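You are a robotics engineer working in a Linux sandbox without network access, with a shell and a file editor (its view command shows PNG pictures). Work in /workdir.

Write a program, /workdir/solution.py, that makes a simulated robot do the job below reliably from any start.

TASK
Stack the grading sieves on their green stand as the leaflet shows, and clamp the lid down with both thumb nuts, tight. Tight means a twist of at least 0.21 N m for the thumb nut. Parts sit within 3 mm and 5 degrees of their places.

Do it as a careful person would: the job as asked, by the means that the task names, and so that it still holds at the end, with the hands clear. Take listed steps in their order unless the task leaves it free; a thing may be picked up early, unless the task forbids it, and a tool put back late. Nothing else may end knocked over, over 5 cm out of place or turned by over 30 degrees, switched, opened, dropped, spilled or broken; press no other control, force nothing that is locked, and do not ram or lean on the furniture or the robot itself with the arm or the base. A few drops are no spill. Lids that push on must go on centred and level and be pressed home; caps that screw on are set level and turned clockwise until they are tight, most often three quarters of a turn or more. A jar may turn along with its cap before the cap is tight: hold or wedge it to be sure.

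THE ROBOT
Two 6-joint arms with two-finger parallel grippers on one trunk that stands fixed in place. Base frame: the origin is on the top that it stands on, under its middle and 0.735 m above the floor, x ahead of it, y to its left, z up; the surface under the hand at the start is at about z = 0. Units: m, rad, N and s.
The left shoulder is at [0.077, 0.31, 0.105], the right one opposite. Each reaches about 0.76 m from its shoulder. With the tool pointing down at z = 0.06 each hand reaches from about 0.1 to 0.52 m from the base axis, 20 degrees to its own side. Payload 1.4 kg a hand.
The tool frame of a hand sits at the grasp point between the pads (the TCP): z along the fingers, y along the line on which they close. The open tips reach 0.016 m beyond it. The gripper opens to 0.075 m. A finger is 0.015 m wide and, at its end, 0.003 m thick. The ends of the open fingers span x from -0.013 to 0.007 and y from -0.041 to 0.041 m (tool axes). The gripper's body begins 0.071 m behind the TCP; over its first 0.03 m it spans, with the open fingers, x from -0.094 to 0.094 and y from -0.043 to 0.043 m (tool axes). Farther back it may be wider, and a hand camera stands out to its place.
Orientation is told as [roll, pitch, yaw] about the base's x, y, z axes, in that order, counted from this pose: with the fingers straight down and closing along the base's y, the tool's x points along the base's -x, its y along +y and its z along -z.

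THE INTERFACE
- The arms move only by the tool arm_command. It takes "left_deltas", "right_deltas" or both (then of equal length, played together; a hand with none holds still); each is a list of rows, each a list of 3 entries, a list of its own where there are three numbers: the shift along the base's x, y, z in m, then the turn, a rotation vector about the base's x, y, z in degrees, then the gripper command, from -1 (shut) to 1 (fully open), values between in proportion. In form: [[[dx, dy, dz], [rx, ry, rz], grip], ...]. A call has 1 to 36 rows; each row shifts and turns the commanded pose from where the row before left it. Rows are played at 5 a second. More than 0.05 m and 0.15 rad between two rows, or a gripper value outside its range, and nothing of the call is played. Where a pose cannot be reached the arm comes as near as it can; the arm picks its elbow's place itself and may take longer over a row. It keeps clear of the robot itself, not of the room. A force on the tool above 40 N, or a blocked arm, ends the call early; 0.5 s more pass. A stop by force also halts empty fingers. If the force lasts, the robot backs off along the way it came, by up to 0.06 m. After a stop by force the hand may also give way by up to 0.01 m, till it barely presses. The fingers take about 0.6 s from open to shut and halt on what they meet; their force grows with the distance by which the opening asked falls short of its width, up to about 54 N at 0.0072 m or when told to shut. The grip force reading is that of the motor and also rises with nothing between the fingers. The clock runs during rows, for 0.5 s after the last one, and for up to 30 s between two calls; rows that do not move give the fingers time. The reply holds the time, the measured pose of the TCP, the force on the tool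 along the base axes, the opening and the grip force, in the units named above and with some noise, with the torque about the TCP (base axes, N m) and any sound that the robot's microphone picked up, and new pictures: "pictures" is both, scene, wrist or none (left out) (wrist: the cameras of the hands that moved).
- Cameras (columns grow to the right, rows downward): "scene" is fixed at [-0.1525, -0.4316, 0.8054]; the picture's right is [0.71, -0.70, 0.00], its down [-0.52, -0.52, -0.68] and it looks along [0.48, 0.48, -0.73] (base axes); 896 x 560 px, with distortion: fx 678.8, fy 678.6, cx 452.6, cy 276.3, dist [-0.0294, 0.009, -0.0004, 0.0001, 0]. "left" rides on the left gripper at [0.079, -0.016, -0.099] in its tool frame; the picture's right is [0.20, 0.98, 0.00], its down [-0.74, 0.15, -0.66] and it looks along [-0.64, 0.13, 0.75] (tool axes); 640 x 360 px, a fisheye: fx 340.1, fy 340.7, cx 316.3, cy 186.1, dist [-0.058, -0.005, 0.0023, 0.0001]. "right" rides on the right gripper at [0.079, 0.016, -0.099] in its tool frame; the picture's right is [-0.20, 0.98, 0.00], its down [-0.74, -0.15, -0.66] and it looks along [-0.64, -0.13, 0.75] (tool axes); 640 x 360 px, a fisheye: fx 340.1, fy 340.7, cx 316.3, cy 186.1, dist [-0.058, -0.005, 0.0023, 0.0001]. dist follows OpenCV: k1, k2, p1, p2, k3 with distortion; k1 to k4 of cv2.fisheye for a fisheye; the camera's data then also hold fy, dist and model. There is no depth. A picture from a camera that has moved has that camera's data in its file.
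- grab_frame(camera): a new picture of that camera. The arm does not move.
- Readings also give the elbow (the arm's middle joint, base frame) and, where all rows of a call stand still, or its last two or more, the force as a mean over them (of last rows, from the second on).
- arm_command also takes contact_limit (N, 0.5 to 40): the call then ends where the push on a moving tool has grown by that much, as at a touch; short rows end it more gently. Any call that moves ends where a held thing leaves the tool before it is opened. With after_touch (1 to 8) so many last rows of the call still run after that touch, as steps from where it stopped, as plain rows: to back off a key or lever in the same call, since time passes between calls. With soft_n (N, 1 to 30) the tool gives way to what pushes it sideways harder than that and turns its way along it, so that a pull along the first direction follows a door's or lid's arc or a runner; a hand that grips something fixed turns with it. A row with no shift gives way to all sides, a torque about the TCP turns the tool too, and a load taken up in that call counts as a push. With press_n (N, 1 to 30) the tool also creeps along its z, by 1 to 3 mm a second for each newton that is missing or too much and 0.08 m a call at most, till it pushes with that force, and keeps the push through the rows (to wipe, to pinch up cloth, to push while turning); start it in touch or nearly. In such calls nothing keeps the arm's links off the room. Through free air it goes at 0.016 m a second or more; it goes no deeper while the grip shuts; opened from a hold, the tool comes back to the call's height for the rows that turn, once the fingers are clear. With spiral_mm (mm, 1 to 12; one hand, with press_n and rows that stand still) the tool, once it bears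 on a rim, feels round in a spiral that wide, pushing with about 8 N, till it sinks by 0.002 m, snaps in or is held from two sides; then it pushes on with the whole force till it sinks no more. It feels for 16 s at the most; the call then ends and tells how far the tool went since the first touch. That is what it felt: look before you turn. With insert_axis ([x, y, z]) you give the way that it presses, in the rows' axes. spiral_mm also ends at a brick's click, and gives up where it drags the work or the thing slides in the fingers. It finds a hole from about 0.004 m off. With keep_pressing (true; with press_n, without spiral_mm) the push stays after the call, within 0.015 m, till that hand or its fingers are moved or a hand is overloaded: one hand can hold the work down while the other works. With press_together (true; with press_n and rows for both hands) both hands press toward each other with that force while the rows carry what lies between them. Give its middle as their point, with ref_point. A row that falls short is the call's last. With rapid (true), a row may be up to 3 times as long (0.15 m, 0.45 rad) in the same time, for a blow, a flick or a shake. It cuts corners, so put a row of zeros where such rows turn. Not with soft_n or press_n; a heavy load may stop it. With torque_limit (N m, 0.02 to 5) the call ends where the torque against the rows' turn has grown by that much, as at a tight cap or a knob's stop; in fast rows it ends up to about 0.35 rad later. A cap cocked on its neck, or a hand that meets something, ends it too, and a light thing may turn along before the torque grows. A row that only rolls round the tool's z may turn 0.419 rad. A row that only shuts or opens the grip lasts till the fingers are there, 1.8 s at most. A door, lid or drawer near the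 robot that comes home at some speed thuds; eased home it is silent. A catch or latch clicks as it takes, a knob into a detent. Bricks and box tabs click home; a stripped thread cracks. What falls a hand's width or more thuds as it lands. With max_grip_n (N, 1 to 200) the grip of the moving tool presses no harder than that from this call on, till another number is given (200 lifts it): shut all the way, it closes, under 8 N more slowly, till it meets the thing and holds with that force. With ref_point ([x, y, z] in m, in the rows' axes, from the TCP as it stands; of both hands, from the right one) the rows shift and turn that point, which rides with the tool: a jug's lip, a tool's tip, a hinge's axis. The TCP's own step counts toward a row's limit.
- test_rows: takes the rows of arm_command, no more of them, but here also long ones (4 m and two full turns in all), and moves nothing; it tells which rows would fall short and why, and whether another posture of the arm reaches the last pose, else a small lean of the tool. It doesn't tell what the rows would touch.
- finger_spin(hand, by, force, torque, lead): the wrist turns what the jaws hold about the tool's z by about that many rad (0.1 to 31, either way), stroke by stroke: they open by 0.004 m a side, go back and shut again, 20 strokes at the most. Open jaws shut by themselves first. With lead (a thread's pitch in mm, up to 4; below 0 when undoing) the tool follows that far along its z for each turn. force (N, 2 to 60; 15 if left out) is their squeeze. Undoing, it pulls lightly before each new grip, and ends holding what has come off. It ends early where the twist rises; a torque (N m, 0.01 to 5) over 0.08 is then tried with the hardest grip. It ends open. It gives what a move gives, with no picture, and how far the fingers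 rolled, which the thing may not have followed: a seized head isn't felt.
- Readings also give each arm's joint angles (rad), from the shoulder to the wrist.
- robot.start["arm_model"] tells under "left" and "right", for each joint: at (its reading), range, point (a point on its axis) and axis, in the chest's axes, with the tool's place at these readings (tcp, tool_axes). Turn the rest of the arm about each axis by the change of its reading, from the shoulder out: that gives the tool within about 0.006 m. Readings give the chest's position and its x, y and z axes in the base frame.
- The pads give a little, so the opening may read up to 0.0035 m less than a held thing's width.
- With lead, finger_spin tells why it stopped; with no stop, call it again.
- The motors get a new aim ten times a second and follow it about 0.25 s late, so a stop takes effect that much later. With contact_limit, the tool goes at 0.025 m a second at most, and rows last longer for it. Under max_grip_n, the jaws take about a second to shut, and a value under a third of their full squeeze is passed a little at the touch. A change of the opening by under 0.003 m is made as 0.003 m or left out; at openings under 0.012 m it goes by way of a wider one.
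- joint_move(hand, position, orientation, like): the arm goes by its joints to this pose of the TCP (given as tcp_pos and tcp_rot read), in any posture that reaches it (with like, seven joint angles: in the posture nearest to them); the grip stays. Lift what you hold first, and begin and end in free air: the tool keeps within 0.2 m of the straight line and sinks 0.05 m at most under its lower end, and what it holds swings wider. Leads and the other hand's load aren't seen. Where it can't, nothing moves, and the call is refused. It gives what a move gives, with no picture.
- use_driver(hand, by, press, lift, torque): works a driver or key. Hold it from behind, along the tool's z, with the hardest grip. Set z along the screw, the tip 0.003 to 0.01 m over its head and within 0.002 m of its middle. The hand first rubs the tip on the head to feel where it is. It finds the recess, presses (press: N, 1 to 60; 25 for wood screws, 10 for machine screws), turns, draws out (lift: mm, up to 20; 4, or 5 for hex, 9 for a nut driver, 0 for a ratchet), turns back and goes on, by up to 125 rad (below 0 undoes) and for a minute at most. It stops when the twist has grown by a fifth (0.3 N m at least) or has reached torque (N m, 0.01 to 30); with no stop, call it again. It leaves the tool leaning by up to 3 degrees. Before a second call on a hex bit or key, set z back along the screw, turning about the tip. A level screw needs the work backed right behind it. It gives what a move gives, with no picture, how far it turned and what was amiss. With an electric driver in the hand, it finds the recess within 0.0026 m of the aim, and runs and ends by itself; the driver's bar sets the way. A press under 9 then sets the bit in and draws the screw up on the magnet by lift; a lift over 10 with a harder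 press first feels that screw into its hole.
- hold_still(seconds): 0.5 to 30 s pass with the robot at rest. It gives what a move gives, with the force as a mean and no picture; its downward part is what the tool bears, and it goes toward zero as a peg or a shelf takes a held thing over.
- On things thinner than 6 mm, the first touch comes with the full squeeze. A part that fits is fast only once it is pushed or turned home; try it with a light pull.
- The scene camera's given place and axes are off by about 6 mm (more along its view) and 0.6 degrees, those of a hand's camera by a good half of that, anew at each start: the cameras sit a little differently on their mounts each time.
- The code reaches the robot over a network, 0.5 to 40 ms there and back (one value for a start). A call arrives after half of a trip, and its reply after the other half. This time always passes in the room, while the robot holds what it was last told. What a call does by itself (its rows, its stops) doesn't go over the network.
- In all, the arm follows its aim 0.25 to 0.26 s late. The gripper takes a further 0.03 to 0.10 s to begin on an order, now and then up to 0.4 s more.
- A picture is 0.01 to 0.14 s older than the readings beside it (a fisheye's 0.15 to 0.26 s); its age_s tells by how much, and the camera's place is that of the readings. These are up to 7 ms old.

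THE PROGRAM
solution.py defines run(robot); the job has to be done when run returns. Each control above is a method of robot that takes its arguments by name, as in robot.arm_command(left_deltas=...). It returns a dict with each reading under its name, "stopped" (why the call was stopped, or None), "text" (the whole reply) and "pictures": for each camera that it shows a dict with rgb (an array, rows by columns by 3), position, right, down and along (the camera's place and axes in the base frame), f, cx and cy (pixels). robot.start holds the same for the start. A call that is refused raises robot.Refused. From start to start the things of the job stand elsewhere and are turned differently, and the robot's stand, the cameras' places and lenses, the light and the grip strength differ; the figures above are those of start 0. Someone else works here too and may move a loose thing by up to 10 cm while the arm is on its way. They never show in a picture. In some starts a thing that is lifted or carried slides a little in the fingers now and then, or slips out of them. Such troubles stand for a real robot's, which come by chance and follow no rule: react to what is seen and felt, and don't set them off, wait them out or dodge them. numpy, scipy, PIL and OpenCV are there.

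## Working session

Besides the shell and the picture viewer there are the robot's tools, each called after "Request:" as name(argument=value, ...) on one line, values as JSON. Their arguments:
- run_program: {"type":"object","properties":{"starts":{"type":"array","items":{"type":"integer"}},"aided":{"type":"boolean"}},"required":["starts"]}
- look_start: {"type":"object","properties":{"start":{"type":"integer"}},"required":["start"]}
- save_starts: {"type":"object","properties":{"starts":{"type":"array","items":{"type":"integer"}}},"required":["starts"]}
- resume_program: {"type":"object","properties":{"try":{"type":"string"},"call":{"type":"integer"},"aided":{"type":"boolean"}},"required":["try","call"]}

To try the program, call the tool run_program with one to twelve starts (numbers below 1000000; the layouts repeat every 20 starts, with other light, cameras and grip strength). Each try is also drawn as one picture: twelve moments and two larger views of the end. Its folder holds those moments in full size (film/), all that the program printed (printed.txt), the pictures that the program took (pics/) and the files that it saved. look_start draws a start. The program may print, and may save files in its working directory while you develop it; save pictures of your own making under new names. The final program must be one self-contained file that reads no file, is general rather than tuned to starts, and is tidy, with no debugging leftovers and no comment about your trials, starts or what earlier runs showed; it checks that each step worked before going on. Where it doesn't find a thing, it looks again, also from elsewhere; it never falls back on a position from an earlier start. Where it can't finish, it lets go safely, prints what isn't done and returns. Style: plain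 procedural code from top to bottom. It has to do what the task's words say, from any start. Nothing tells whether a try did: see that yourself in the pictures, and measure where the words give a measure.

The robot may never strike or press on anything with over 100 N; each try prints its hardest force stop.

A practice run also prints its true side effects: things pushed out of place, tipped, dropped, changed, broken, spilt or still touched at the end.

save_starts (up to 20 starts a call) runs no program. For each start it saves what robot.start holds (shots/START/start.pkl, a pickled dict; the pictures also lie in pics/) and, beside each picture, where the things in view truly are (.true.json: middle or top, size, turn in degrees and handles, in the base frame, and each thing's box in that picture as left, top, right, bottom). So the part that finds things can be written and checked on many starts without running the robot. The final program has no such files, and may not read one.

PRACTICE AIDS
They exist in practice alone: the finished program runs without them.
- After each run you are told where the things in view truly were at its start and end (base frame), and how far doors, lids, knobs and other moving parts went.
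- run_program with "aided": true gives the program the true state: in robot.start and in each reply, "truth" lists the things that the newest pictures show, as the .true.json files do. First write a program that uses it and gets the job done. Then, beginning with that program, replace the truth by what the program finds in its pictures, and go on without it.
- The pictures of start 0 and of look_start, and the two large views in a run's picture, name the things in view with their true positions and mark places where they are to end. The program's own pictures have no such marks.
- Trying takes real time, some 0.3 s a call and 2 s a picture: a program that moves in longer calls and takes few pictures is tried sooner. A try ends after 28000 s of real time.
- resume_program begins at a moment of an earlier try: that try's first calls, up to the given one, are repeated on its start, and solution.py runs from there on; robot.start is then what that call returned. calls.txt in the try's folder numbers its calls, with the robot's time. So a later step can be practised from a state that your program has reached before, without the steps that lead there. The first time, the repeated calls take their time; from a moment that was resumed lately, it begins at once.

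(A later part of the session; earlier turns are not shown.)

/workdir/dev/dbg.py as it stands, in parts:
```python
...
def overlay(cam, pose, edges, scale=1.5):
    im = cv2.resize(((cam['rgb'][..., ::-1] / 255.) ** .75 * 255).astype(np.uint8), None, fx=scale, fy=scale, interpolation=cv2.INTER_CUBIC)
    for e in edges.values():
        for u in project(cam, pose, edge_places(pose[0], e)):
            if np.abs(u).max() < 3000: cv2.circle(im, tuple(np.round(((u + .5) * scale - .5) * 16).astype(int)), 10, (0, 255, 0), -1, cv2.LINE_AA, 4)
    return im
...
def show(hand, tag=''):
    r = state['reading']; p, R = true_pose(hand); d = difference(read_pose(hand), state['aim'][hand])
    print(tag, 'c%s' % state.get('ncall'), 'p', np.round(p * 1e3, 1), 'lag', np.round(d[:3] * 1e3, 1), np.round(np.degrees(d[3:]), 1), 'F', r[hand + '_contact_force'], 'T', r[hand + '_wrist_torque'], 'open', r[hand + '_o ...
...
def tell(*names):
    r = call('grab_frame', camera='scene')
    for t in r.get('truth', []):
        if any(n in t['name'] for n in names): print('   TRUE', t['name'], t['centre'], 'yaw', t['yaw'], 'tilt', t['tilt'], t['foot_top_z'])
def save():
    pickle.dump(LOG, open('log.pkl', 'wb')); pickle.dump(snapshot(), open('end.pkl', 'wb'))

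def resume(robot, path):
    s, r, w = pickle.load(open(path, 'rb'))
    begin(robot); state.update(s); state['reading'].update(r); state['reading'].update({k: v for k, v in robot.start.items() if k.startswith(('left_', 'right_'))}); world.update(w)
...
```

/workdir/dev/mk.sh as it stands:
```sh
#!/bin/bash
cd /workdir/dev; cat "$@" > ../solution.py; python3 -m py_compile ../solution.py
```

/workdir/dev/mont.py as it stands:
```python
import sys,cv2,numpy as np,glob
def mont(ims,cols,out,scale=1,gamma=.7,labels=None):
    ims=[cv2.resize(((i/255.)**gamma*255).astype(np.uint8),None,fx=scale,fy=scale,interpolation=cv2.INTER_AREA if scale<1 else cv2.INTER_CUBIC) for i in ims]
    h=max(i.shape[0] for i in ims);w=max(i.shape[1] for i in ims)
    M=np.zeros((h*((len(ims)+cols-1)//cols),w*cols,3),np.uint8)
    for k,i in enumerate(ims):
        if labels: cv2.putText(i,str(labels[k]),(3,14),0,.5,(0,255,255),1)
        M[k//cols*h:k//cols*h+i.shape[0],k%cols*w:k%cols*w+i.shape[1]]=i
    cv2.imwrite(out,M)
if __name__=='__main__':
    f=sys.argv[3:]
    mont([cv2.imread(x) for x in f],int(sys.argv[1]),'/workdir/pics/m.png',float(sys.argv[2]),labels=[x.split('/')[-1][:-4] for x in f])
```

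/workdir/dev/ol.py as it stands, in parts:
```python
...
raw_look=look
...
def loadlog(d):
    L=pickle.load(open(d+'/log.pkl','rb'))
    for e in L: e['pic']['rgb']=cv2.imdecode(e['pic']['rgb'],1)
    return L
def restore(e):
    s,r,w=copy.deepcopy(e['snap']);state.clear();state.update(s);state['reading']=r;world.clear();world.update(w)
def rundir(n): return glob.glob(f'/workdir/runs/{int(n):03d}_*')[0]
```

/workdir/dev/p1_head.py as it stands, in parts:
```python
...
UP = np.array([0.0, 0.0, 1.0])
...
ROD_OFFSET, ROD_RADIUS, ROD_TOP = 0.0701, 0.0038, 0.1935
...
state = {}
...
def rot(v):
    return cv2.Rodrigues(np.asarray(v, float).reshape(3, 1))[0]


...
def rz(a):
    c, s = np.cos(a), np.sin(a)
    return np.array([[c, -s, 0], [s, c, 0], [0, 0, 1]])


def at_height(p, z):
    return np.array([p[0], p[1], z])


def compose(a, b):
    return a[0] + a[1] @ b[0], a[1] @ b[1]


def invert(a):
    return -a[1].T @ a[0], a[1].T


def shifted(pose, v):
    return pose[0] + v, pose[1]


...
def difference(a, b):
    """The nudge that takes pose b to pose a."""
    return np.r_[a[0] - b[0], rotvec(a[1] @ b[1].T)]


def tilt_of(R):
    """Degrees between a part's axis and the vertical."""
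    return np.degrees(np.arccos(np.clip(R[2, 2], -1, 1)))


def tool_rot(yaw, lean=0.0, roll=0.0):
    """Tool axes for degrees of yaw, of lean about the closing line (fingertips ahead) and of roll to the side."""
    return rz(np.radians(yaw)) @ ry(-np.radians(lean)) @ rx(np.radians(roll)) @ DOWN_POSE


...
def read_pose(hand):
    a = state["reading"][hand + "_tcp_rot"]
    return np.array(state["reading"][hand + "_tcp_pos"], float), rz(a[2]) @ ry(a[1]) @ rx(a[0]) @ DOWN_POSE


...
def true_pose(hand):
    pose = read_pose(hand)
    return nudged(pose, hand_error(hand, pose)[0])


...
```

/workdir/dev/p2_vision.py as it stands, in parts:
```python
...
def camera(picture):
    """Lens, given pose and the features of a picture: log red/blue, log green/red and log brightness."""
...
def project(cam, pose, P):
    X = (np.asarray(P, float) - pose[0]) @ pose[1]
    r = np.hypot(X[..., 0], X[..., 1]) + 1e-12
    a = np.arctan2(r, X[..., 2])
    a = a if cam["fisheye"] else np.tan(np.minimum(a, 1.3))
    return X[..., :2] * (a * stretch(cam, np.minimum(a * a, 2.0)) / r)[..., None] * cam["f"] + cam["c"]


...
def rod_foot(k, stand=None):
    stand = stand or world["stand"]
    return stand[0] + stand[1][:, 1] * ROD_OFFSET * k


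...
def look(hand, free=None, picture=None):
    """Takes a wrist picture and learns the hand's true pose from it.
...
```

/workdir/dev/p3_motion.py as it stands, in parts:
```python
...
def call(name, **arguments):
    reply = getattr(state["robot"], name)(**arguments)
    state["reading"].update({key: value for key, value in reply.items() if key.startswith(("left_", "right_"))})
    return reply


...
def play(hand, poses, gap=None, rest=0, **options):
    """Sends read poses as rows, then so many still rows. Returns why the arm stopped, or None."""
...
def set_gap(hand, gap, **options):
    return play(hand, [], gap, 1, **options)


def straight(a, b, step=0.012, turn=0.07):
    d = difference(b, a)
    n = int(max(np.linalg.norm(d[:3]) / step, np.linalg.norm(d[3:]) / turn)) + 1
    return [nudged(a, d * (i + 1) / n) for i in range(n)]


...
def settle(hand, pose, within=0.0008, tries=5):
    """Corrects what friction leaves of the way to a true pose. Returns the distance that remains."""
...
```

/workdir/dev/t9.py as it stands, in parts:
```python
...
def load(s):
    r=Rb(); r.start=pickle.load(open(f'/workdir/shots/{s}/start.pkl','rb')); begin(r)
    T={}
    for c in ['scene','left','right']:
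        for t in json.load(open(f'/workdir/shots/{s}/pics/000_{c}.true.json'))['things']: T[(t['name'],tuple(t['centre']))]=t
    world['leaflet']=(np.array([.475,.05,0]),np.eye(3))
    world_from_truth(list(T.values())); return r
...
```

```bash
cd /workdir/dev; tail -5 ../runs/009_start0/calls.txt; tail -25 ../runs/009_start0/printed.txt
cat > e7.py <<'EOF'

def about(pose, axis_point, deg):
    R = rz(np.radians(deg))
    return axis_point + R @ (pose[0] - axis_point), R @ pose[1]

def run(robot):
    resume(robot, '/workdir/runs/009_start0/end.pkl')
    try:
        h = 'left'; name = 'nut1'; k = 1; top = at_height(rod_foot(k), ROD_TOP); lean = 33
        def relook():
            f = look(h, {name: [.002, .002, .002, .03, .03, 0]}); state['held'][h] = (name, compose(invert(f['tool']), f['poses'][name])); print('      inhand', state['held'][h][1][0])
        show(h, 'start')
        play(h, [shifted(state['aim'][h], UP * .004)], rest=2); show(h, 'eased'); tell('nut')
        for i in range(8):
            play(h, straight(state['aim'][h], about(state['aim'][h], state['aim'][h][0], -10), turn=.09), rest=1); show(h, i); tell('nut')
        relook()
        print(state['reply'].get('text'))
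    except Exception: traceback.print_exc(file=__import__('sys').stdout)
    save()
EOF
./mk.sh p1_head.py p2_vision.py p3_motion.py p5_task.py dbg.py e7.py
```

```text
269 286.3 s arm_command
270 287.4 s arm_command
271 288.4 s hold_still
272 288.4 s grab_frame
273 288.6 s grab_frame
   TRUE thumb nut [0.488, 0.386, 0.018] yaw 18.0 tilt 0 [0.009, 0.027]
   TRUE thumb nut [0.389, 0.248, 0.065] yaw -149.0 tilt 1 [0.056, 0.074]
   look5 c170 l ok d [-1.2 -1.1  0.3] [ 0.3 -0.  -0.1] sd [0.4 0.2 0.2] board:55/0.95 rods:35/0.63 medium:4/0.25 coarse:6/0.50 lid:180/0.80 nut1:41/0.95 | nut1 [360.5 164.4 213.1] tilt 0.5
      inhand [0.0091 0.0003 0.0189]
   TRUE thumb nut [0.488, 0.386, 0.018] yaw 18.0 tilt 0 [0.009, 0.027]
   TRUE thumb nut [0.361, 0.164, 0.223] yaw -140.0 tilt 1 [0.213, 0.232]
   look6 c172 l ok d [-0.6 -1.   0.3] [-0.1 -0.  -0. ] sd [0.3 0.1 0.2] board:50/0.96 rods:23/0.61 coarse:1/0.00 lid:144/0.74 nut1:41/0.88 | nut1 [388.8 164.9 203.4] tilt 0.5
      inhand [0.0092 0.0003 0.0187]
   look7 c176 l ok d [0.  0.7 0.2] [ 0. -0.  0.] sd [0.3 0.1 0.2] board:50/0.96 rods:25/0.72 coarse:2/0.50 lid:148/0.76 nut1:41/0.88 | nut1 [390.9 166.5 196.9] tilt 0.2
      inhand [0.0093 0.0002 0.0186]
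   look8 c182 l ok d [0.  0.5 0. ] [-0.   0.1  0. ] sd [0.3 0.1 0.2] board:50/0.96 rods:25/0.48 coarse:2/0.00 lid:150/0.81 nut1:40/0.88 | nut1 [390.9 166.2 195.9] tilt 0.2
      inhand [0.0093 0.0002 0.0186]
hover c182 p [388.4 164.9 216.5] lag [ 1.   0.4 -4.3] [ 0.3  0.6 -0.3] F [-0.2, 0.4, -1.7] T [0.0, 0.01, 0.0] open 0.0285 54.0
   TRUE thumb nut [0.488, 0.386, 0.018] yaw 18.0 tilt 0 [0.009, 0.027]
   TRUE thumb nut [0.392, 0.166, 0.205] yaw -139.0 tilt 1 [0.196, 0.214]
0 c183 p [389.3 164.6 215.6] lag [ 1.9  0.1 -2.2] [ 0.3  0.5 -0.2] F [0.7, -0.7, -0.2] T [0.02, 0.04, 0.01] open 0.0285 54.0
1 c184 p [388.9 164.  214.3] lag [ 1.5 -0.5 -0.5] [ 0.2  0.3 -0.4] F [1.2, 0.1, 1.5] T [0.02, 0.1, -0.07] open 0.0285 53.8
2 c185 p [388.7 164.2 214. ] lag [ 1.3 -0.4  2.3] [-0.2 -0.  -0.1] F [-1.5, 0.7, -0.2] T [-0.01, -0.01, 0.01] open 0.0285 53.9
3 c186 p [388.9 164.6 214. ] lag [1.5 0.  5.3] [-0.1 -0.1  0. ] F [0.0, -0.6, 4.0] T [0.04, 0.12, -0.01] open 0.0285 53.7
4 c187 p [388.7 164.6 213.7] lag [1.2 0.  8.2] [-0.5 -0.7 -0. ] F [0.3, 0.3, 4.3] T [0.03, 0.1, -0.04] open 0.0285 53.5
5 c188 p [388.6 164.5 213.6] lag [ 1.1 -0.1 11.1] [-0.6 -1.   0. ] F [0.6, 0.1, 5.5] T [-0.01, 0.12, -0.02] open 0.0285 53.4
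   look9 c189 l ok d [0.2 0.2 0.4] [-0.  -0.1 -0. ] sd [0.3 0.1 0.2] board:49/0.96 rods:25/0.80 coarse:2/0.50 lid:150/0.75 nut1:41/0.88 | nut1 [392.  165.7 193.5] tilt 2.1
      inhand [0.0092 0.0002 0.0187]
   TRUE thumb nut [0.488, 0.386, 0.018] yaw 18.0 tilt 0 [0.009, 0.027]
   TRUE thumb nut [0.393, 0.166, 0.203] yaw -139.0 tilt 3 [0.193, 0.213]
```

Request:
resume_program(try="009_start0", call=273, aided=true)

```text
start 0: the program ran to its end; ended at 300 s after 20 calls; force stops 0; side effects: sieve nut1 is still touched; picture: runs/010_start0/film.png
truly, at the start (base frame, m): catch pan middle [0.281, -0.074, 0.03], turned -90.0 degrees; fine sieve middle [0.303, 0.426, 0.03], turned 32.0 degrees; medium sieve middle [0.337, -0.286, 0.03], turned 20.0 degrees; coarse sieve middle [0.281, 0.266, 0.03], turned -90.0 degrees; clamp lid middle [0.441, -0.109, 0.03], turned -78.0 degrees; thumb nut middle [0.488, 0.386, 0.018], turned 18.0 degrees; thumb nut middle [0.389, 0.248, 0.018], turned -149.0 degrees; sieve work board middle [0.351, 0.096, 0.005], turned -90.0 degrees; sieve stand middle [0.391, 0.096, 0.101], turned -90.0 degrees; sieve leaflet middle [0.626, 0.029, 0.133], turned -89.0 degrees
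truly, at the end (base frame, m): catch pan middle [0.392, 0.096, 0.048], turned -103.0 degrees; fine sieve middle [0.393, 0.096, 0.082], turned -58.0 degrees; medium sieve middle [0.392, 0.096, 0.116], turned 42.0 degrees; coarse sieve middle [0.392, 0.096, 0.15], turned -151.0 degrees; clamp lid middle [0.391, 0.095, 0.183], turned -89.0 degrees; thumb nut middle [0.488, 0.386, 0.018], turned 18.0 degrees; thumb nut middle [0.393, 0.158, 0.203], turned 142.0 degrees; sieve stand middle [0.391, 0.096, 0.101], turned -90.0 degrees; sieve work board middle [0.351, 0.096, 0.005], turned -90.0 degrees; sieve leaflet middle [0.626, 0.029, 0.133], turned -89.0 degrees
0.386, 0.018] yaw 18.0 tilt 0 [0.009, 0.027]
   TRUE thumb nut [0.393, 0.166, 0.203] yaw -139.0 tilt 3 [0.193, 0.213]
0 c191 p [390.5 165.1 214.1] lag [2.1 0.5 7.8] [-0.1 -1.   0. ] F [-0.6, 0.0, 4.6] T [0.09, 0.11, 0.03] open 0.0285 53.9
   TRUE thumb nut [0.488, 0.386, 0.018] yaw 18.0 tilt 0 [0.009, 0.027]
   TRUE thumb nut [0.394, 0.164, 0.203] yaw -149.0 tilt 3 [0.193, 0.213]
1 c192 p [391.3 164.5 214. ] lag [1.9 0.3 8.3] [-0.1 -1.4  0.1] F [-0.5, -0.7, 4.3] T [0.04, 0.09, 0.02] open 0.0285 54.3
   TRUE thumb nut [0.488, 0.386, 0.018] yaw 18.0 tilt 0 [0.009, 0.027]
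   TRUE thumb nut [0.394, 0.163, 0.203] yaw -159.0 tilt 3 [0.193, 0.213]
2 c193 p [392.1 163.1 213.8] lag [ 2.1 -0.3  8.3] [-0.2 -1.3 -0.1] F [0.7, -0.8, 3.7] T [0.05, 0.07, 0.05] open 0.0285 54.2
   TRUE thumb nut [0.488, 0.386, 0.018] yaw 18.0 tilt 0 [0.009, 0.027]
   TRUE thumb nut [0.395, 0.162, 0.203] yaw -169.0 tilt 3 [0.193, 0.213]
3 c194 p [392.  162.2 213.7] lag [ 1.7 -0.2  8.2] [-0.2 -1.1  0. ] F [1.1, -0.2, 2.6] T [0.04, 0.06, 0.05] open 0.0285 53.8
   TRUE thumb nut [0.488, 0.386, 0.018] yaw 18.0 tilt 0 [0.009, 0.027]
   TRUE thumb nut [0.395, 0.161, 0.203] yaw -179.0 tilt 3 [0.193, 0.213]
4 c195 p [391.2 161.2 213.5] lag [ 0.9 -0.1  7.9] [-0.2 -1.5  0.3] F [-1.4, 0.6, 1.3] T [0.04, 0.03, 0.02] open 0.0285 53.9
   TRUE thumb nut [0.488, 0.386, 0.018] yaw 18.0 tilt 0 [0.009, 0.027]
   TRUE thumb nut [0.394, 0.16, 0.203] yaw 171.0 tilt 3 [0.193, 0.213]
5 c196 p [391.2 160.3 213.5] lag [1.3 0.2 7.5] [-0.2 -1.1  0.3] F [0.3, 0.5, 2.9] T [0.07, 0.11, 0.01] open 0.0285 53.7
   TRUE thumb nut [0.488, 0.386, 0.018] yaw 18.0 tilt 0 [0.009, 0.027]
   TRUE thumb nut [0.394, 0.159, 0.203] yaw 161.0 tilt 4 [0.193, 0.213]
6 c197 p [391.1 158.9 213.3] lag [ 1.4 -0.3  6.9] [-0.4 -1.5  0.4] F [-0.1, 0.7, 1.2] T [0.02, -0.03, 0.03] open 0.0285 53.3
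   TRUE thumb nut [0.488, 0.386, 0.018] yaw 18.0 tilt 0 [0.009, 0.027]
   TRUE thumb nut [0.395, 0.158, 0.203] yaw 152.0 tilt 4 [0.193, 0.213]
7 c198 p [390.1 158.9 213.2] lag [0.7 0.4 6. ] [ 0.1 -0.9  0.3] F [-1.3, 0.7, 0.3] T [0.07, 0.06, 0.05] open 0.0285 54.0
   TRUE thumb nut [0.488, 0.386, 0.018] yaw 18.0 tilt 0 [0.009, 0.027]
   TRUE thumb nut [0.393, 0.158, 0.203] yaw 142.0 tilt 4 [0.193, 0.213]
   look0 c199 l ok d [2.4 1.2 0.2] [-0.5 -0.3  0.1] sd [0.3 0.3 0.3] board:49/1.00 rods:30/0.60 pan:3/1.00 fine:12/0.08 medium:43/0.51 coarse:56/0.54 lid:170/0.69 nut1:40/0.95 | nut1 [393.4 156.5 192.8] tilt 3.9
      inhand [0.009  0.0002 0.0189]
taken
```

```bash
cd /workdir/dev; python3 - <<'EOF'
import json
t=json.load(open('/workdir/shots/0/pics/'+[f for f in __import__('os').listdir('/workdir/shots/0/pics') if f.endswith('scene.true.json')][0]))
for x in (t if isinstance(t,list) else t['things']):
    print(x)
EOF
cat > e7.py <<'EOF'

def about(pose, axis_point, deg):
    R = rz(np.radians(deg))
    return axis_point + R @ (pose[0] - axis_point), R @ pose[1]

def run(robot):
    resume(robot, '/workdir/runs/009_start0/end.pkl')
    try:
        h = 'left'; name = 'nut1'; k = 1; top = at_height(rod_foot(k), ROD_TOP); lean = 33
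        def relook():
            f = look(h, {name: [.002, .002, .002, .03, .03, 0]}); state['held'][h] = (name, compose(invert(f['tool']), f['poses'][name])); print('      inhand', state['held'][h][1][0])
        show(h, 'start')
        play(h, [shifted(state['aim'][h], UP * .004)], rest=2); show(h, 'eased'); tell('nut')
        r = call('arm_command', left_deltas=[[[0,0,0],[0,0,0],-1]]*3, press_n=6, spiral_mm=4, insert_axis=[0,0,-1]); print(r['text'])
        show(h, 'spiral'); tell('nut')
        relook()
    except Exception: traceback.print_exc(file=__import__('sys').stdout)
    save()
EOF
./mk.sh p1_head.py p2_vision.py p3_motion.py p5_task.py dbg.py e7.py
```

```text
{'name': 'catch pan', 'centre': [0.281, -0.074, 0.03], 'size': [0.101, 0.101, 0.042], 'yaw': -90.0, 'tilt': 0, 'foot_top_z': [0.009, 0.051], 'box': [462, 321, 537, 394]}
{'name': 'fine sieve', 'centre': [0.303, 0.426, 0.03], 'size': [0.101, 0.101, 0.042], 'yaw': 32.0, 'tilt': 0, 'foot_top_z': [0.009, 0.051], 'box': [266, 161, 327, 214]}
{'name': 'medium sieve', 'centre': [0.337, -0.286, 0.03], 'size': [0.101, 0.101, 0.042], 'yaw': 20.0, 'tilt': 0, 'foot_top_z': [0.009, 0.051], 'box': [623, 402, 695, 469]}
{'name': 'coarse sieve', 'centre': [0.281, 0.266, 0.03], 'size': [0.101, 0.101, 0.042], 'yaw': -90.0, 'tilt': 0, 'foot_top_z': [0.009, 0.051], 'box': [312, 209, 377, 267]}
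{'name': 'clamp lid', 'centre': [0.441, -0.109, 0.03], 'size': [0.166, 0.101, 0.041], 'yaw': -78.0, 'tilt': 0, 'foot_top_z': [0.009, 0.05], 'box': [536, 284, 600, 337]}
{'name': 'thumb nut', 'centre': [0.488, 0.386, 0.018], 'size': [0.03, 0.03, 0.018], 'yaw': 18.0, 'tilt': 0, 'foot_top_z': [0.009, 0.027], 'box': [383, 149, 399, 163]}
{'name': 'thumb nut', 'centre': [0.389, 0.248, 0.018], 'size': [0.03, 0.03, 0.018], 'yaw': -149.0, 'tilt': 0, 'foot_top_z': [0.009, 0.027], 'box': [392, 208, 411, 224]}
{'name': 'sieve work board', 'centre': [0.351, 0.096, 0.005], 'size': [0.8, 0.3, 0.009], 'yaw': -90.0, 'tilt': 0, 'foot_top_z': [0.0, 0.009], 'box': [230, 135, 723, 518]}
{'name': 'sieve stand', 'centre': [0.391, 0.096, 0.101], 'size': [0.18, 0.125, 0.184], 'yaw': -90.0, 'tilt': 0, 'foot_top_z': [0.009, 0.194], 'box': [401, 153, 533, 314]}
{'name': 'sieve leaflet', 'centre': [0.626, 0.029, 0.133], 'size': [0.42, 0.193, 0.265], 'yaw': -89.0, 'tilt': 0, 'foot_top_z': [0.0, 0.265], 'box': [462, 23, 765, 313]}
```

Request:
resume_program(try="009_start0", call=273, aided=true)

```text
start 0: the program ran to its end; ended at 308 s after 6 calls; force stops 0; side effects: sieve nut1 is still touched; picture: runs/011_start0/film.png
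truly, at the start (base frame, m): catch pan middle [0.281, -0.074, 0.03], turned -90.0 degrees; fine sieve middle [0.303, 0.426, 0.03], turned 32.0 degrees; medium sieve middle [0.337, -0.286, 0.03], turned 20.0 degrees; coarse sieve middle [0.281, 0.266, 0.03], turned -90.0 degrees; clamp lid middle [0.441, -0.109, 0.03], turned -78.0 degrees; thumb nut middle [0.488, 0.386, 0.018], turned 18.0 degrees; thumb nut middle [0.389, 0.248, 0.018], turned -149.0 degrees; sieve work board middle [0.351, 0.096, 0.005], turned -90.0 degrees; sieve stand middle [0.391, 0.096, 0.101], turned -90.0 degrees; sieve leaflet middle [0.626, 0.029, 0.133], turned -89.0 degrees
truly, at the end (base frame, m): catch pan middle [0.392, 0.096, 0.048], turned -103.0 degrees; fine sieve middle [0.393, 0.096, 0.082], turned -58.0 degrees; medium sieve middle [0.392, 0.096, 0.116], turned 42.0 degrees; coarse sieve middle [0.392, 0.096, 0.15], turned -151.0 degrees; clamp lid middle [0.391, 0.095, 0.183], turned -89.0 degrees; thumb nut middle [0.488, 0.386, 0.018], turned 18.0 degrees; thumb nut middle [0.394, 0.165, 0.203], turned -139.0 degrees; sieve stand middle [0.391, 0.096, 0.101], turned -90.0 degrees; sieve work board middle [0.351, 0.096, 0.005], turned -90.0 degrees; sieve leaflet middle [0.626, 0.029, 0.133], turned -89.0 degrees
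start c189 p [388.8 164.6 213.9] lag [ 1.1 -0.2 11. ] [-0.6 -1.   0. ] F [-0.1, 0.0, 4.7] T [0.01, 0.14, -0.01] open 0.0285 53.7
eased c190 p [388.9 164.6 214. ] lag [ 1.2 -0.2  7.1] [-0.6 -0.8 -0. ] F [-1.9, 0.8, 1.5] T [0.0, 0.04, 0.03] open 0.0285 53.6
   TRUE thumb nut [0.488, 0.386, 0.018] yaw 18.0 tilt 0 [0.009, 0.027]
   TRUE thumb nut [0.393, 0.166, 0.203] yaw -139.0 tilt 3 [0.193, 0.213]
t: 306.9
left_tcp_pos: [0.3909, 0.1603, 0.2213]
left_tcp_rot: [-0.213, -0.679, 0.548]
left_contact_force: [-3.8, 0.9, 8.0]
left_mean force: [-1.7, -0.21, 8.35]
left_wrist_torque: [0.06, 0.18, -0.04]
left_opening: 0.0285
left_finger_force: 53.6
left_joint angles: [0.518, -0.035, 0.0, 1.567, 1.044, 2.019, 0.859]
left_elbow: [0.07, 0.2949, 0.3689]
right_tcp_pos: [0.1969, -0.4545, 0.2297]
right_tcp_rot: [-0.016, -0.484, -0.841]
right_contact_force: [0.1, 1.0, -0.1]
right_mean force: [-0.02, -0.1, 0.15]
right_wrist_torque: [-0.04, -0.02, 0.02]
right_opening: 0.02
right_finger_force: 0.1
right_joint angles: [-0.833, -0.428, 0.0, 1.754, 1.332, 1.59, 0.009]
right_elbow: [0.0001, -0.234, 0.345]
left joints allow a turn about the tool's z of: [2.967, -1.222]
the left tool went since the first touch: [0.0009, -0.0004, 0.0003]
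chest position: [-0.0001, 0.0001, 0.1051]
chest axes: [[1.0, 0.0, 0.0001], [0.0, 1.0, 0.0001], [-0.0001, -0.0001, 1.0]]
spiral c191 p [390.7 166.1 213.3] lag [2.5 1.3 7.1] [-2.8 -4.4 -0.1] F [-3.8, 0.9, 8.0] T [0.06, 0.18, -0.04] open 0.0285 53.6
   TRUE thumb nut [0.488, 0.386, 0.018] yaw 18.0 tilt 0 [0.009, 0.027]
   TRUE thumb nut [0.394, 0.165, 0.203] yaw -139.0 tilt 7 [0.192, 0.215]
   look0 c192 l ok d [-0.5 -1.5  0.7] [-0.  -0.1 -0.1] sd [0.3 0.1 0.2] board:46/0.96 rods:24/0.54 coarse:2/1.00 lid:139/0.77 nut1:40/0.90 | nut1 [395.  164.8 193.6] tilt 6.1
      inhand [0.009  0.0002 0.0189]
```

```bash
cd /workdir; ls runs/009_start0/ runs/009_start0/pics | head -80; cat dev/crop.py dev/ol.py
```

```text
runs/009_start0/:
calls.txt
end.pkl
film
film.png
log.pkl
look000.jpg
look001.jpg
look002.jpg
look003.jpg
look004.jpg
look005.jpg
look006.jpg
look007.jpg
look008.jpg
look009.jpg
pics
printed.txt
solution.py

runs/009_start0/pics:
246_scene.json
246_scene.png
250_left.json
250_left.png
251_scene.json
251_scene.png
255_left.json
255_left.png
264_left.json
264_left.png
269_left.json
269_left.png
271_scene.json
271_scene.png
275_left.json
275_left.png
276_scene.json
276_scene.png
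279_left.json
279_left.png
280_scene.json
280_scene.png
283_left.json
283_left.png
288_left.json
288_left.png
295_left.json
295_left.png
296_scene.json
296_scene.png
304_left.json
304_left.png
305_scene.json
305_scene.png
import sys,cv2,numpy as np
from mont import mont
ims=[]
for a in sys.argv[3:]:
    f,b=a.split(':'); x0,y0,x1,y1=map(int,b.split(','))
    ims.append(cv2.imread(f)[y0:y1,x0:x1])
mont(ims,int(sys.argv[1]),'/workdir/pics/m.png',float(sys.argv[2]))
import sys,json,glob,os
for f in ('p1_head','p2_vision','p3_motion'): exec(open(f'/workdir/dev/{f}.py').read())
for f in ('p4_survey','p5_task'):
    if os.path.exists(f'/workdir/dev/{f}.py'): exec(open(f'/workdir/dev/{f}.py').read())
raw_look=look
exec(open('/workdir/dev/dbg.py').read())
from mont import mont
def loadpic(f):
    p=json.load(open(f[:-4]+'.json')); p['rgb']=cv2.imread(f)[...,::-1].copy(); return p
def loadlog(d):
    L=pickle.load(open(d+'/log.pkl','rb'))
    for e in L: e['pic']['rgb']=cv2.imdecode(e['pic']['rgb'],1)
    return L
def restore(e):
    s,r,w=copy.deepcopy(e['snap']);state.clear();state.update(s);state['reading']=r;world.clear();world.update(w)
def rundir(n): return glob.glob(f'/workdir/runs/{int(n):03d}_*')[0]
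```

```bash
cd /workdir; python3 - <<'EOF'
import sys; sys.path.insert(0,'dev')
from ol import *
L=loadlog(rundir(9))
ims=[]
for i in (1,2,3,4,5,6,7,9):
    e=L[i]; cam=camera(e['pic']); restore(e)
    eye=compose(e['tool'],state['mount']['left']); p=e['poses']['nut1']
    u=project(cam,eye,p[0]+[0,0,.005]).astype(int)
    im=e['pic']['rgb'][max(u[1]-60,0):u[1]+60,u[0]-75:u[0]+75,::-1]
    ims.append(((im/255.)**.7*255).astype(np.uint8))
mont(ims,3,'/workdir/pics/m.png',3.5)
EOF
```

```text
(no output)
```

View /workdir/pics/m.png

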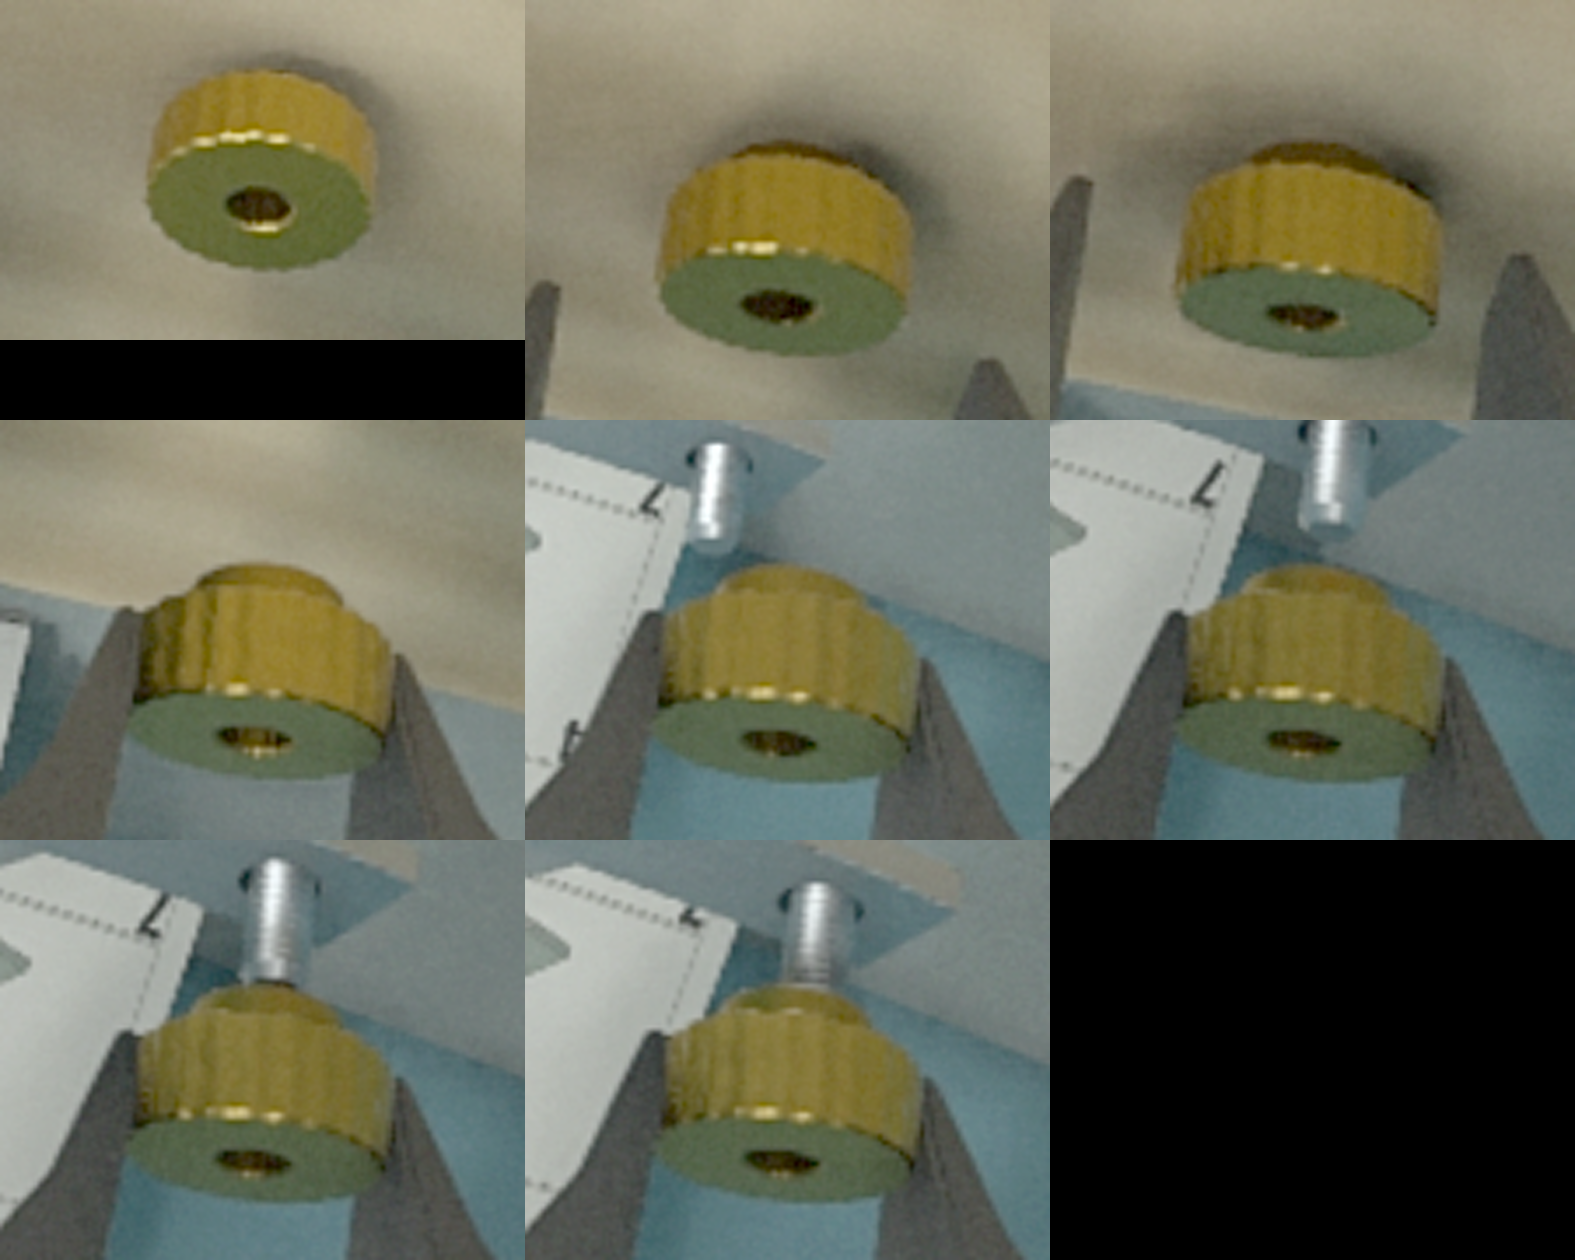

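```bash
cd /workdir; python3 - <<'EOF'
import sys; sys.path.insert(0,'dev')
from ol import *
L=loadlog(rundir(9))
ims=[]
for i in (6,9):
    e=L[i]; restore(e); f=raw_look(e['hand'],e['free'],e['pic'])
    im=overlay(f['cam'],*f['model'](f['x']),scale=5)
    u=(project(f['cam'],f['eye'],f['poses']['nut1'][0])*5).astype(int)
    ims.append(im[max(u[1]-600,0):u[1]+400,u[0]-400:u[0]+400])
mont(ims,2,'/workdir/pics/m.png',1)
EOF
```

```text
(no output)
```

View /workdir/pics/m.png

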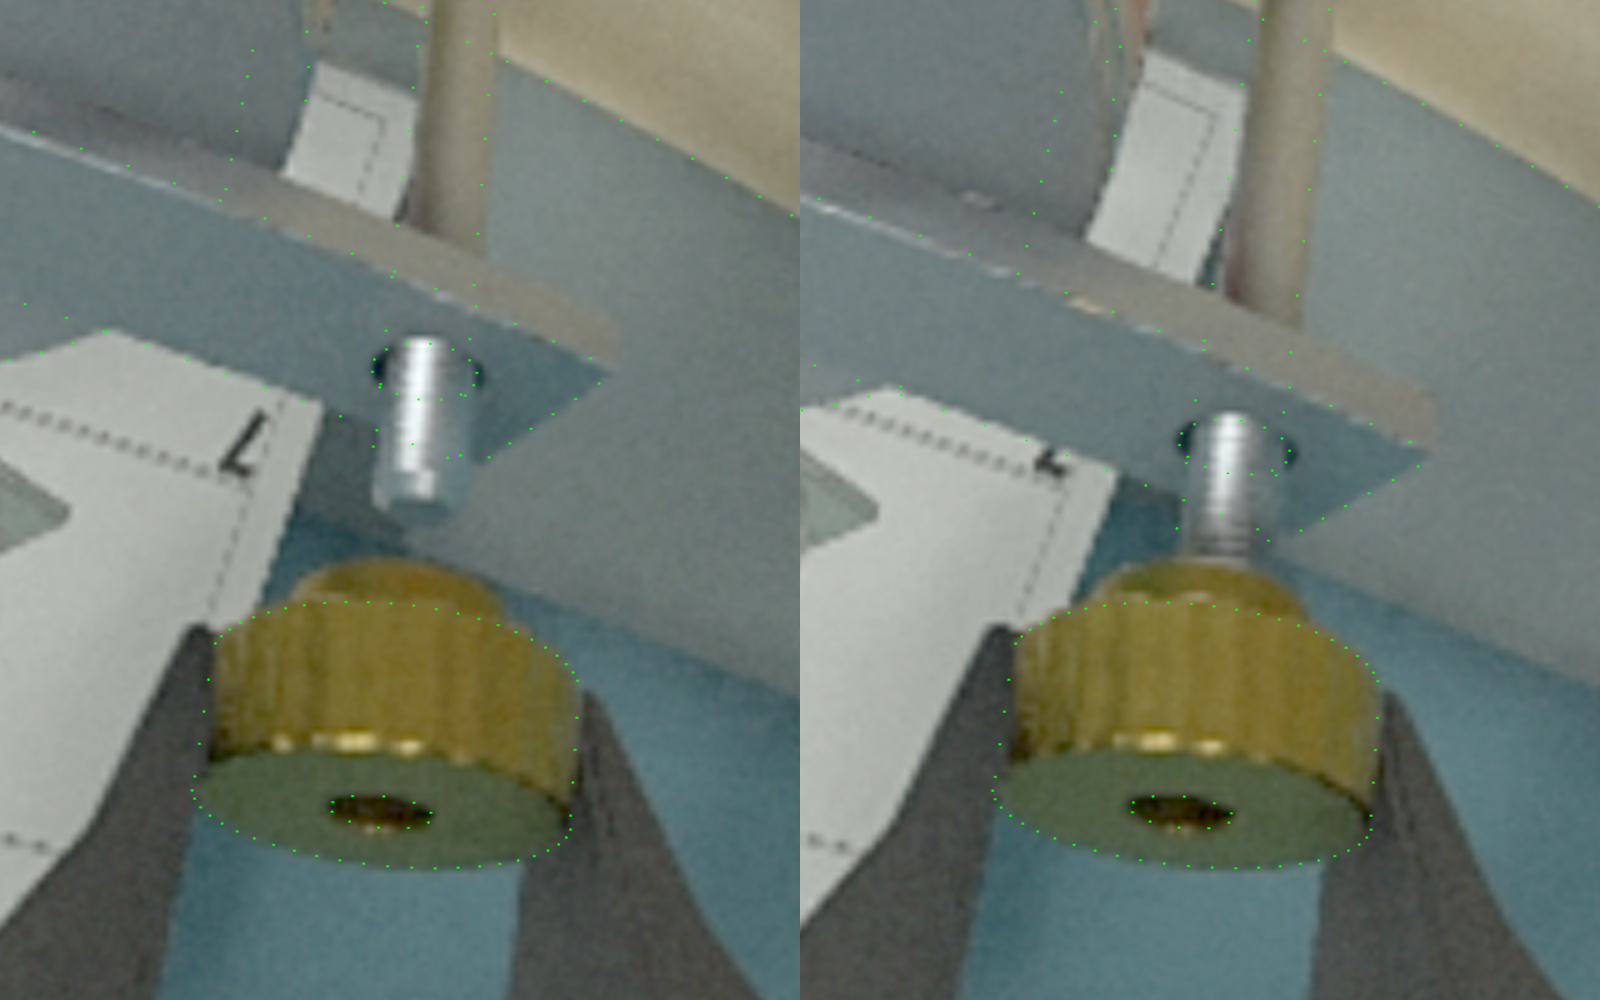

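View /workdir/runs/009_start0/look009.jpg

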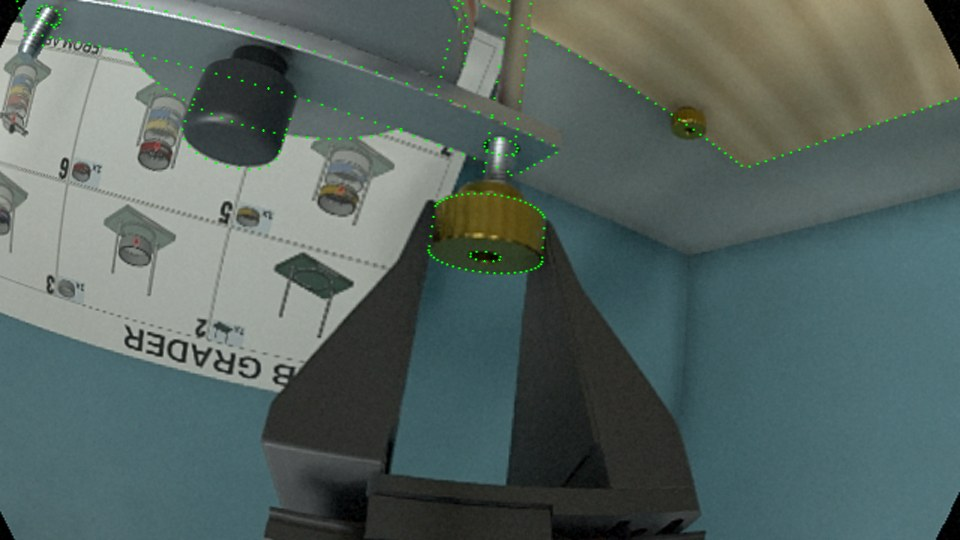

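```bash
cd /workdir/dev; cat > e7.py <<'EOF'

def run(robot):
    resume(robot, '/workdir/runs/009_start0/end.pkl')
    try:
        h = 'left'; name = 'nut1'; k = 1; top = at_height(rod_foot(k), ROD_TOP); lean = 33
        def relook():
            f = look(h, {name: [.002, .002, .002, .03, .03, 0]}); state['held'][h] = (name, compose(invert(f['tool']), f['poses'][name])); print('      inhand', state['held'][h][1][0])
        def goal(up, yaw=20):
            R = tool_rot(yaw, lean); ax = R @ state['held'][h][1][1][:, 2]
            R = rot(np.cross(ax, UP)) @ R
            return top + UP * up - R @ state['held'][h][1][0], R
        def nut(): 
            p = compose(true_pose(h), state['held'][h][1]); return np.round((p[0] - top) * 1e3, 1), round(tilt_of(p[1]), 1)
        play(h, [shifted(state['aim'][h], UP * .016)], rest=2)
        settle(h, goal(.002), .0004); relook()
        for dx in (-2, -1, 0, 1):
            for dy in (-.5, .5, 1.5):
                g = shifted(goal(.0015), np.array([dx, dy, 0]) * 1e-3)
                settle(h, g, .0004, 6); a = nut(); aim = state['aim'][h]
                play(h, [shifted(aim, -UP * .002 * i) for i in range(1, 7)], rest=2); b = nut()
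                t = [t for t in call('grab_frame', camera='scene')['truth'] if 'nut' in t['name'] and t['centre'][2] > .1][0]
                print(dx, dy, a, '->', b, t['centre'], t['tilt'], t['foot_top_z'], state['reading'][h + '_contact_force'])
                play(h, [shifted(aim, UP * .003)], rest=2)
    except Exception: traceback.print_exc(file=__import__('sys').stdout)
    save()
EOF
./mk.sh p1_head.py p2_vision.py p3_motion.py p5_task.py dbg.py e7.py
```

```text
(no output)
```

Request:
resume_program(try="009_start0", call=273, aided=true)

```text
start 0: the program ran to its end; ended at 408 s after 109 calls; force stops 0; side effects: sieve nut1 is still touched; picture: runs/012_start0/film.png
truly, at the start (base frame, m): catch pan middle [0.281, -0.074, 0.03], turned -90.0 degrees; fine sieve middle [0.303, 0.426, 0.03], turned 32.0 degrees; medium sieve middle [0.337, -0.286, 0.03], turned 20.0 degrees; coarse sieve middle [0.281, 0.266, 0.03], turned -90.0 degrees; clamp lid middle [0.441, -0.109, 0.03], turned -78.0 degrees; thumb nut middle [0.488, 0.386, 0.018], turned 18.0 degrees; thumb nut middle [0.389, 0.248, 0.018], turned -149.0 degrees; sieve work board middle [0.351, 0.096, 0.005], turned -90.0 degrees; sieve stand middle [0.391, 0.096, 0.101], turned -90.0 degrees; sieve leaflet middle [0.626, 0.029, 0.133], turned -89.0 degrees
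truly, at the end (base frame, m): catch pan middle [0.392, 0.096, 0.048], turned -103.0 degrees; fine sieve middle [0.393, 0.096, 0.082], turned -58.0 degrees; medium sieve middle [0.392, 0.096, 0.116], turned 42.0 degrees; coarse sieve middle [0.392, 0.096, 0.15], turned -151.0 degrees; clamp lid middle [0.391, 0.095, 0.183], turned -89.0 degrees; thumb nut middle [0.488, 0.386, 0.018], turned 18.0 degrees; thumb nut middle [0.393, 0.167, 0.207], turned -143.0 degrees; sieve stand middle [0.391, 0.096, 0.101], turned -90.0 degrees; sieve work board middle [0.351, 0.096, 0.005], turned -90.0 degrees; sieve leaflet middle [0.626, 0.029, 0.133], turned -89.0 degrees
   look0 c196 l ok d [-0.4 -1.  -0.7] [-0.   0.  -0.1] sd [0.3 0.1 0.2] board:51/0.94 rods:25/0.52 coarse:2/0.00 lid:155/0.78 nut1:41/0.93 | nut1 [391.9 164.2 195. ] tilt 0.5
      inhand [0.0092 0.0001 0.0186]
-2 -0.5 (array([-1.9, -1. ,  1.8]), np.float64(0.2)) -> (array([-1.5, -0.4, -6.5]), np.float64(0.1)) [0.391, 0.166, 0.196] 0 [0.187, 0.205] [1.6, -2.0, 2.9]
-2 0.5 (array([-2.6,  1.2,  1.1]), np.float64(0.2)) -> (array([-1.7, -0.1, -4.4]), np.float64(1.0)) [0.391, 0.167, 0.198] 2 [0.189, 0.208] [-0.9, 0.7, 0.3]
-2 1.5 (array([-2.2,  1.6,  1.5]), np.float64(0.1)) -> (array([-1.9,  2.1, -0.5]), np.float64(1.1)) [0.39, 0.168, 0.202] 2 [0.193, 0.212] [-0.1, -1.8, 4.3]
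-1 -0.5 (array([-0.7, -0.4,  1.3]), np.float64(0.0)) -> (array([-1.6, -0.5, -5.2]), np.float64(0.6)) [0.391, 0.166, 0.198] 2 [0.188, 0.207] [0.6, -0.2, 0.0]
-1 0.5 (array([-0.9,  1.2,  3.1]), np.float64(0.1)) -> (array([-1.1, -0.2, -6.2]), np.float64(0.8)) [0.391, 0.166, 0.196] 0 [0.187, 0.205] [-0.3, -0.4, 0.4]
-1 1.5 (array([-1.1,  1.9,  1.3]), np.float64(0.3)) -> (array([-0.3,  1.4, -0.6]), np.float64(1.8)) [0.391, 0.167, 0.202] 3 [0.192, 0.212] [-0.3, -1.4, 3.0]
0 -0.5 (array([ 0.2, -0.8,  2.5]), np.float64(0.2)) -> (array([ 0.7, -0.3, -0.3]), np.float64(1.2)) [0.392, 0.166, 0.203] 2 [0.193, 0.212] [0.2, -0.4, 3.1]
0 0.5 (array([-0.3,  0.2,  2.4]), np.float64(0.2)) -> (array([-1. ,  0.4, -6.2]), np.float64(0.2)) [0.391, 0.166, 0.196] 0 [0.187, 0.205] [0.2, -0.7, 1.9]
0 1.5 (array([-0.2,  1.9,  3.3]), np.float64(0.2)) -> (array([ 0.4,  2. , -0.1]), np.float64(1.1)) [0.392, 0.168, 0.203] 3 [0.193, 0.213] [0.5, -0.6, 4.9]
1 -0.5 (array([ 1.1, -0.5,  1.1]), np.float64(0.1)) -> (array([ 1.4, -0.2, -0.3]), np.float64(1.3)) [0.394, 0.166, 0.203] 3 [0.193, 0.213] [-0.6, -0.2, 5.6]
1 0.5 (array([0.5, 0.5, 2.2]), np.float64(0.2)) -> (array([ 1.2,  0.4, -0.2]), np.float64(1.5)) [0.393, 0.166, 0.203] 3 [0.193, 0.213] [0.4, -1.1, 4.9]
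1 1.5 (array([0.9, 1.6, 1.3]), np.float64(0.1)) -> (array([ 1.6,  1.2, -0.1]), np.float64(1.5)) [0.393, 0.167, 0.203] 3 [0.193, 0.213] [-0.1, -0.8, 4.0]
```

```bash
cd /workdir/dev; cat > e7.py <<'EOF'

def about(pose, axis_point, deg):
    R = rz(np.radians(deg))
    return axis_point + R @ (pose[0] - axis_point), R @ pose[1]

def run(robot):
    resume(robot, '/workdir/runs/009_start0/end.pkl')
    try:
        h = 'left'; name = 'nut1'; k = 1; top = at_height(rod_foot(k), ROD_TOP); lean = 33
        def relook():
            f = look(h, {name: [.002, .002, .002, .03, .03, 0]}); state['held'][h] = (name, compose(invert(f['tool']), f['poses'][name])); print('      inhand', state['held'][h][1][0])
        def goal(up, yaw=20):
            R = tool_rot(yaw, lean); ax = R @ state['held'][h][1][1][:, 2]
            R = rot(np.cross(ax, UP)) @ R
            return top + UP * up - R @ state['held'][h][1][0], R
        def nut(): 
            p = compose(true_pose(h), state['held'][h][1]); return np.round((p[0] - top) * 1e3, 1), round(tilt_of(p[1]), 1)
        def tr():
            t = [t for t in call('grab_frame', camera='scene')['truth'] if 'nut' in t['name'] and t['centre'][2] > .1][0]
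            r = state['reading']; d = difference(read_pose(h), state['aim'][h])
            print(*nut(), t['centre'], t['yaw'], t['tilt'], t['foot_top_z'], 'lag', np.round(d[:3] * 1e3, 1), np.round(np.degrees(d[3:]), 1), r[h + '_contact_force'], r[h + '_wrist_torque'], r[h + '_opening'])
        play(h, [shifted(state['aim'][h], UP * .016)], rest=2)
        settle(h, goal(.002), .0004); relook()
        g = shifted(goal(.0015), np.array([-1.3, -.1, 0]) * 1e-3)
        settle(h, g, .0004, 6); aim = state['aim'][h]
        for i in range(1, 7):
            play(h, [shifted(aim, -UP * .003 * i)], rest=2); tr()
        relook()
        aim = state['aim'][h]
        axis = aim[0] + true_pose(h)[1] @ state['held'][h][1][0]
        for i in range(1, 10):
            play(h, [about(aim, axis, -10 * i + 5), about(aim, axis, -10 * i)], rest=1); tr()
        relook()
        set_gap(h, .04); tr()
        call('hold_still', seconds=1.); tr()
    except Exception: traceback.print_exc(file=__import__('sys').stdout)
    save()
EOF
./mk.sh p1_head.py p2_vision.py p3_motion.py p5_task.py dbg.py e7.py
```

```text
(no output)
```

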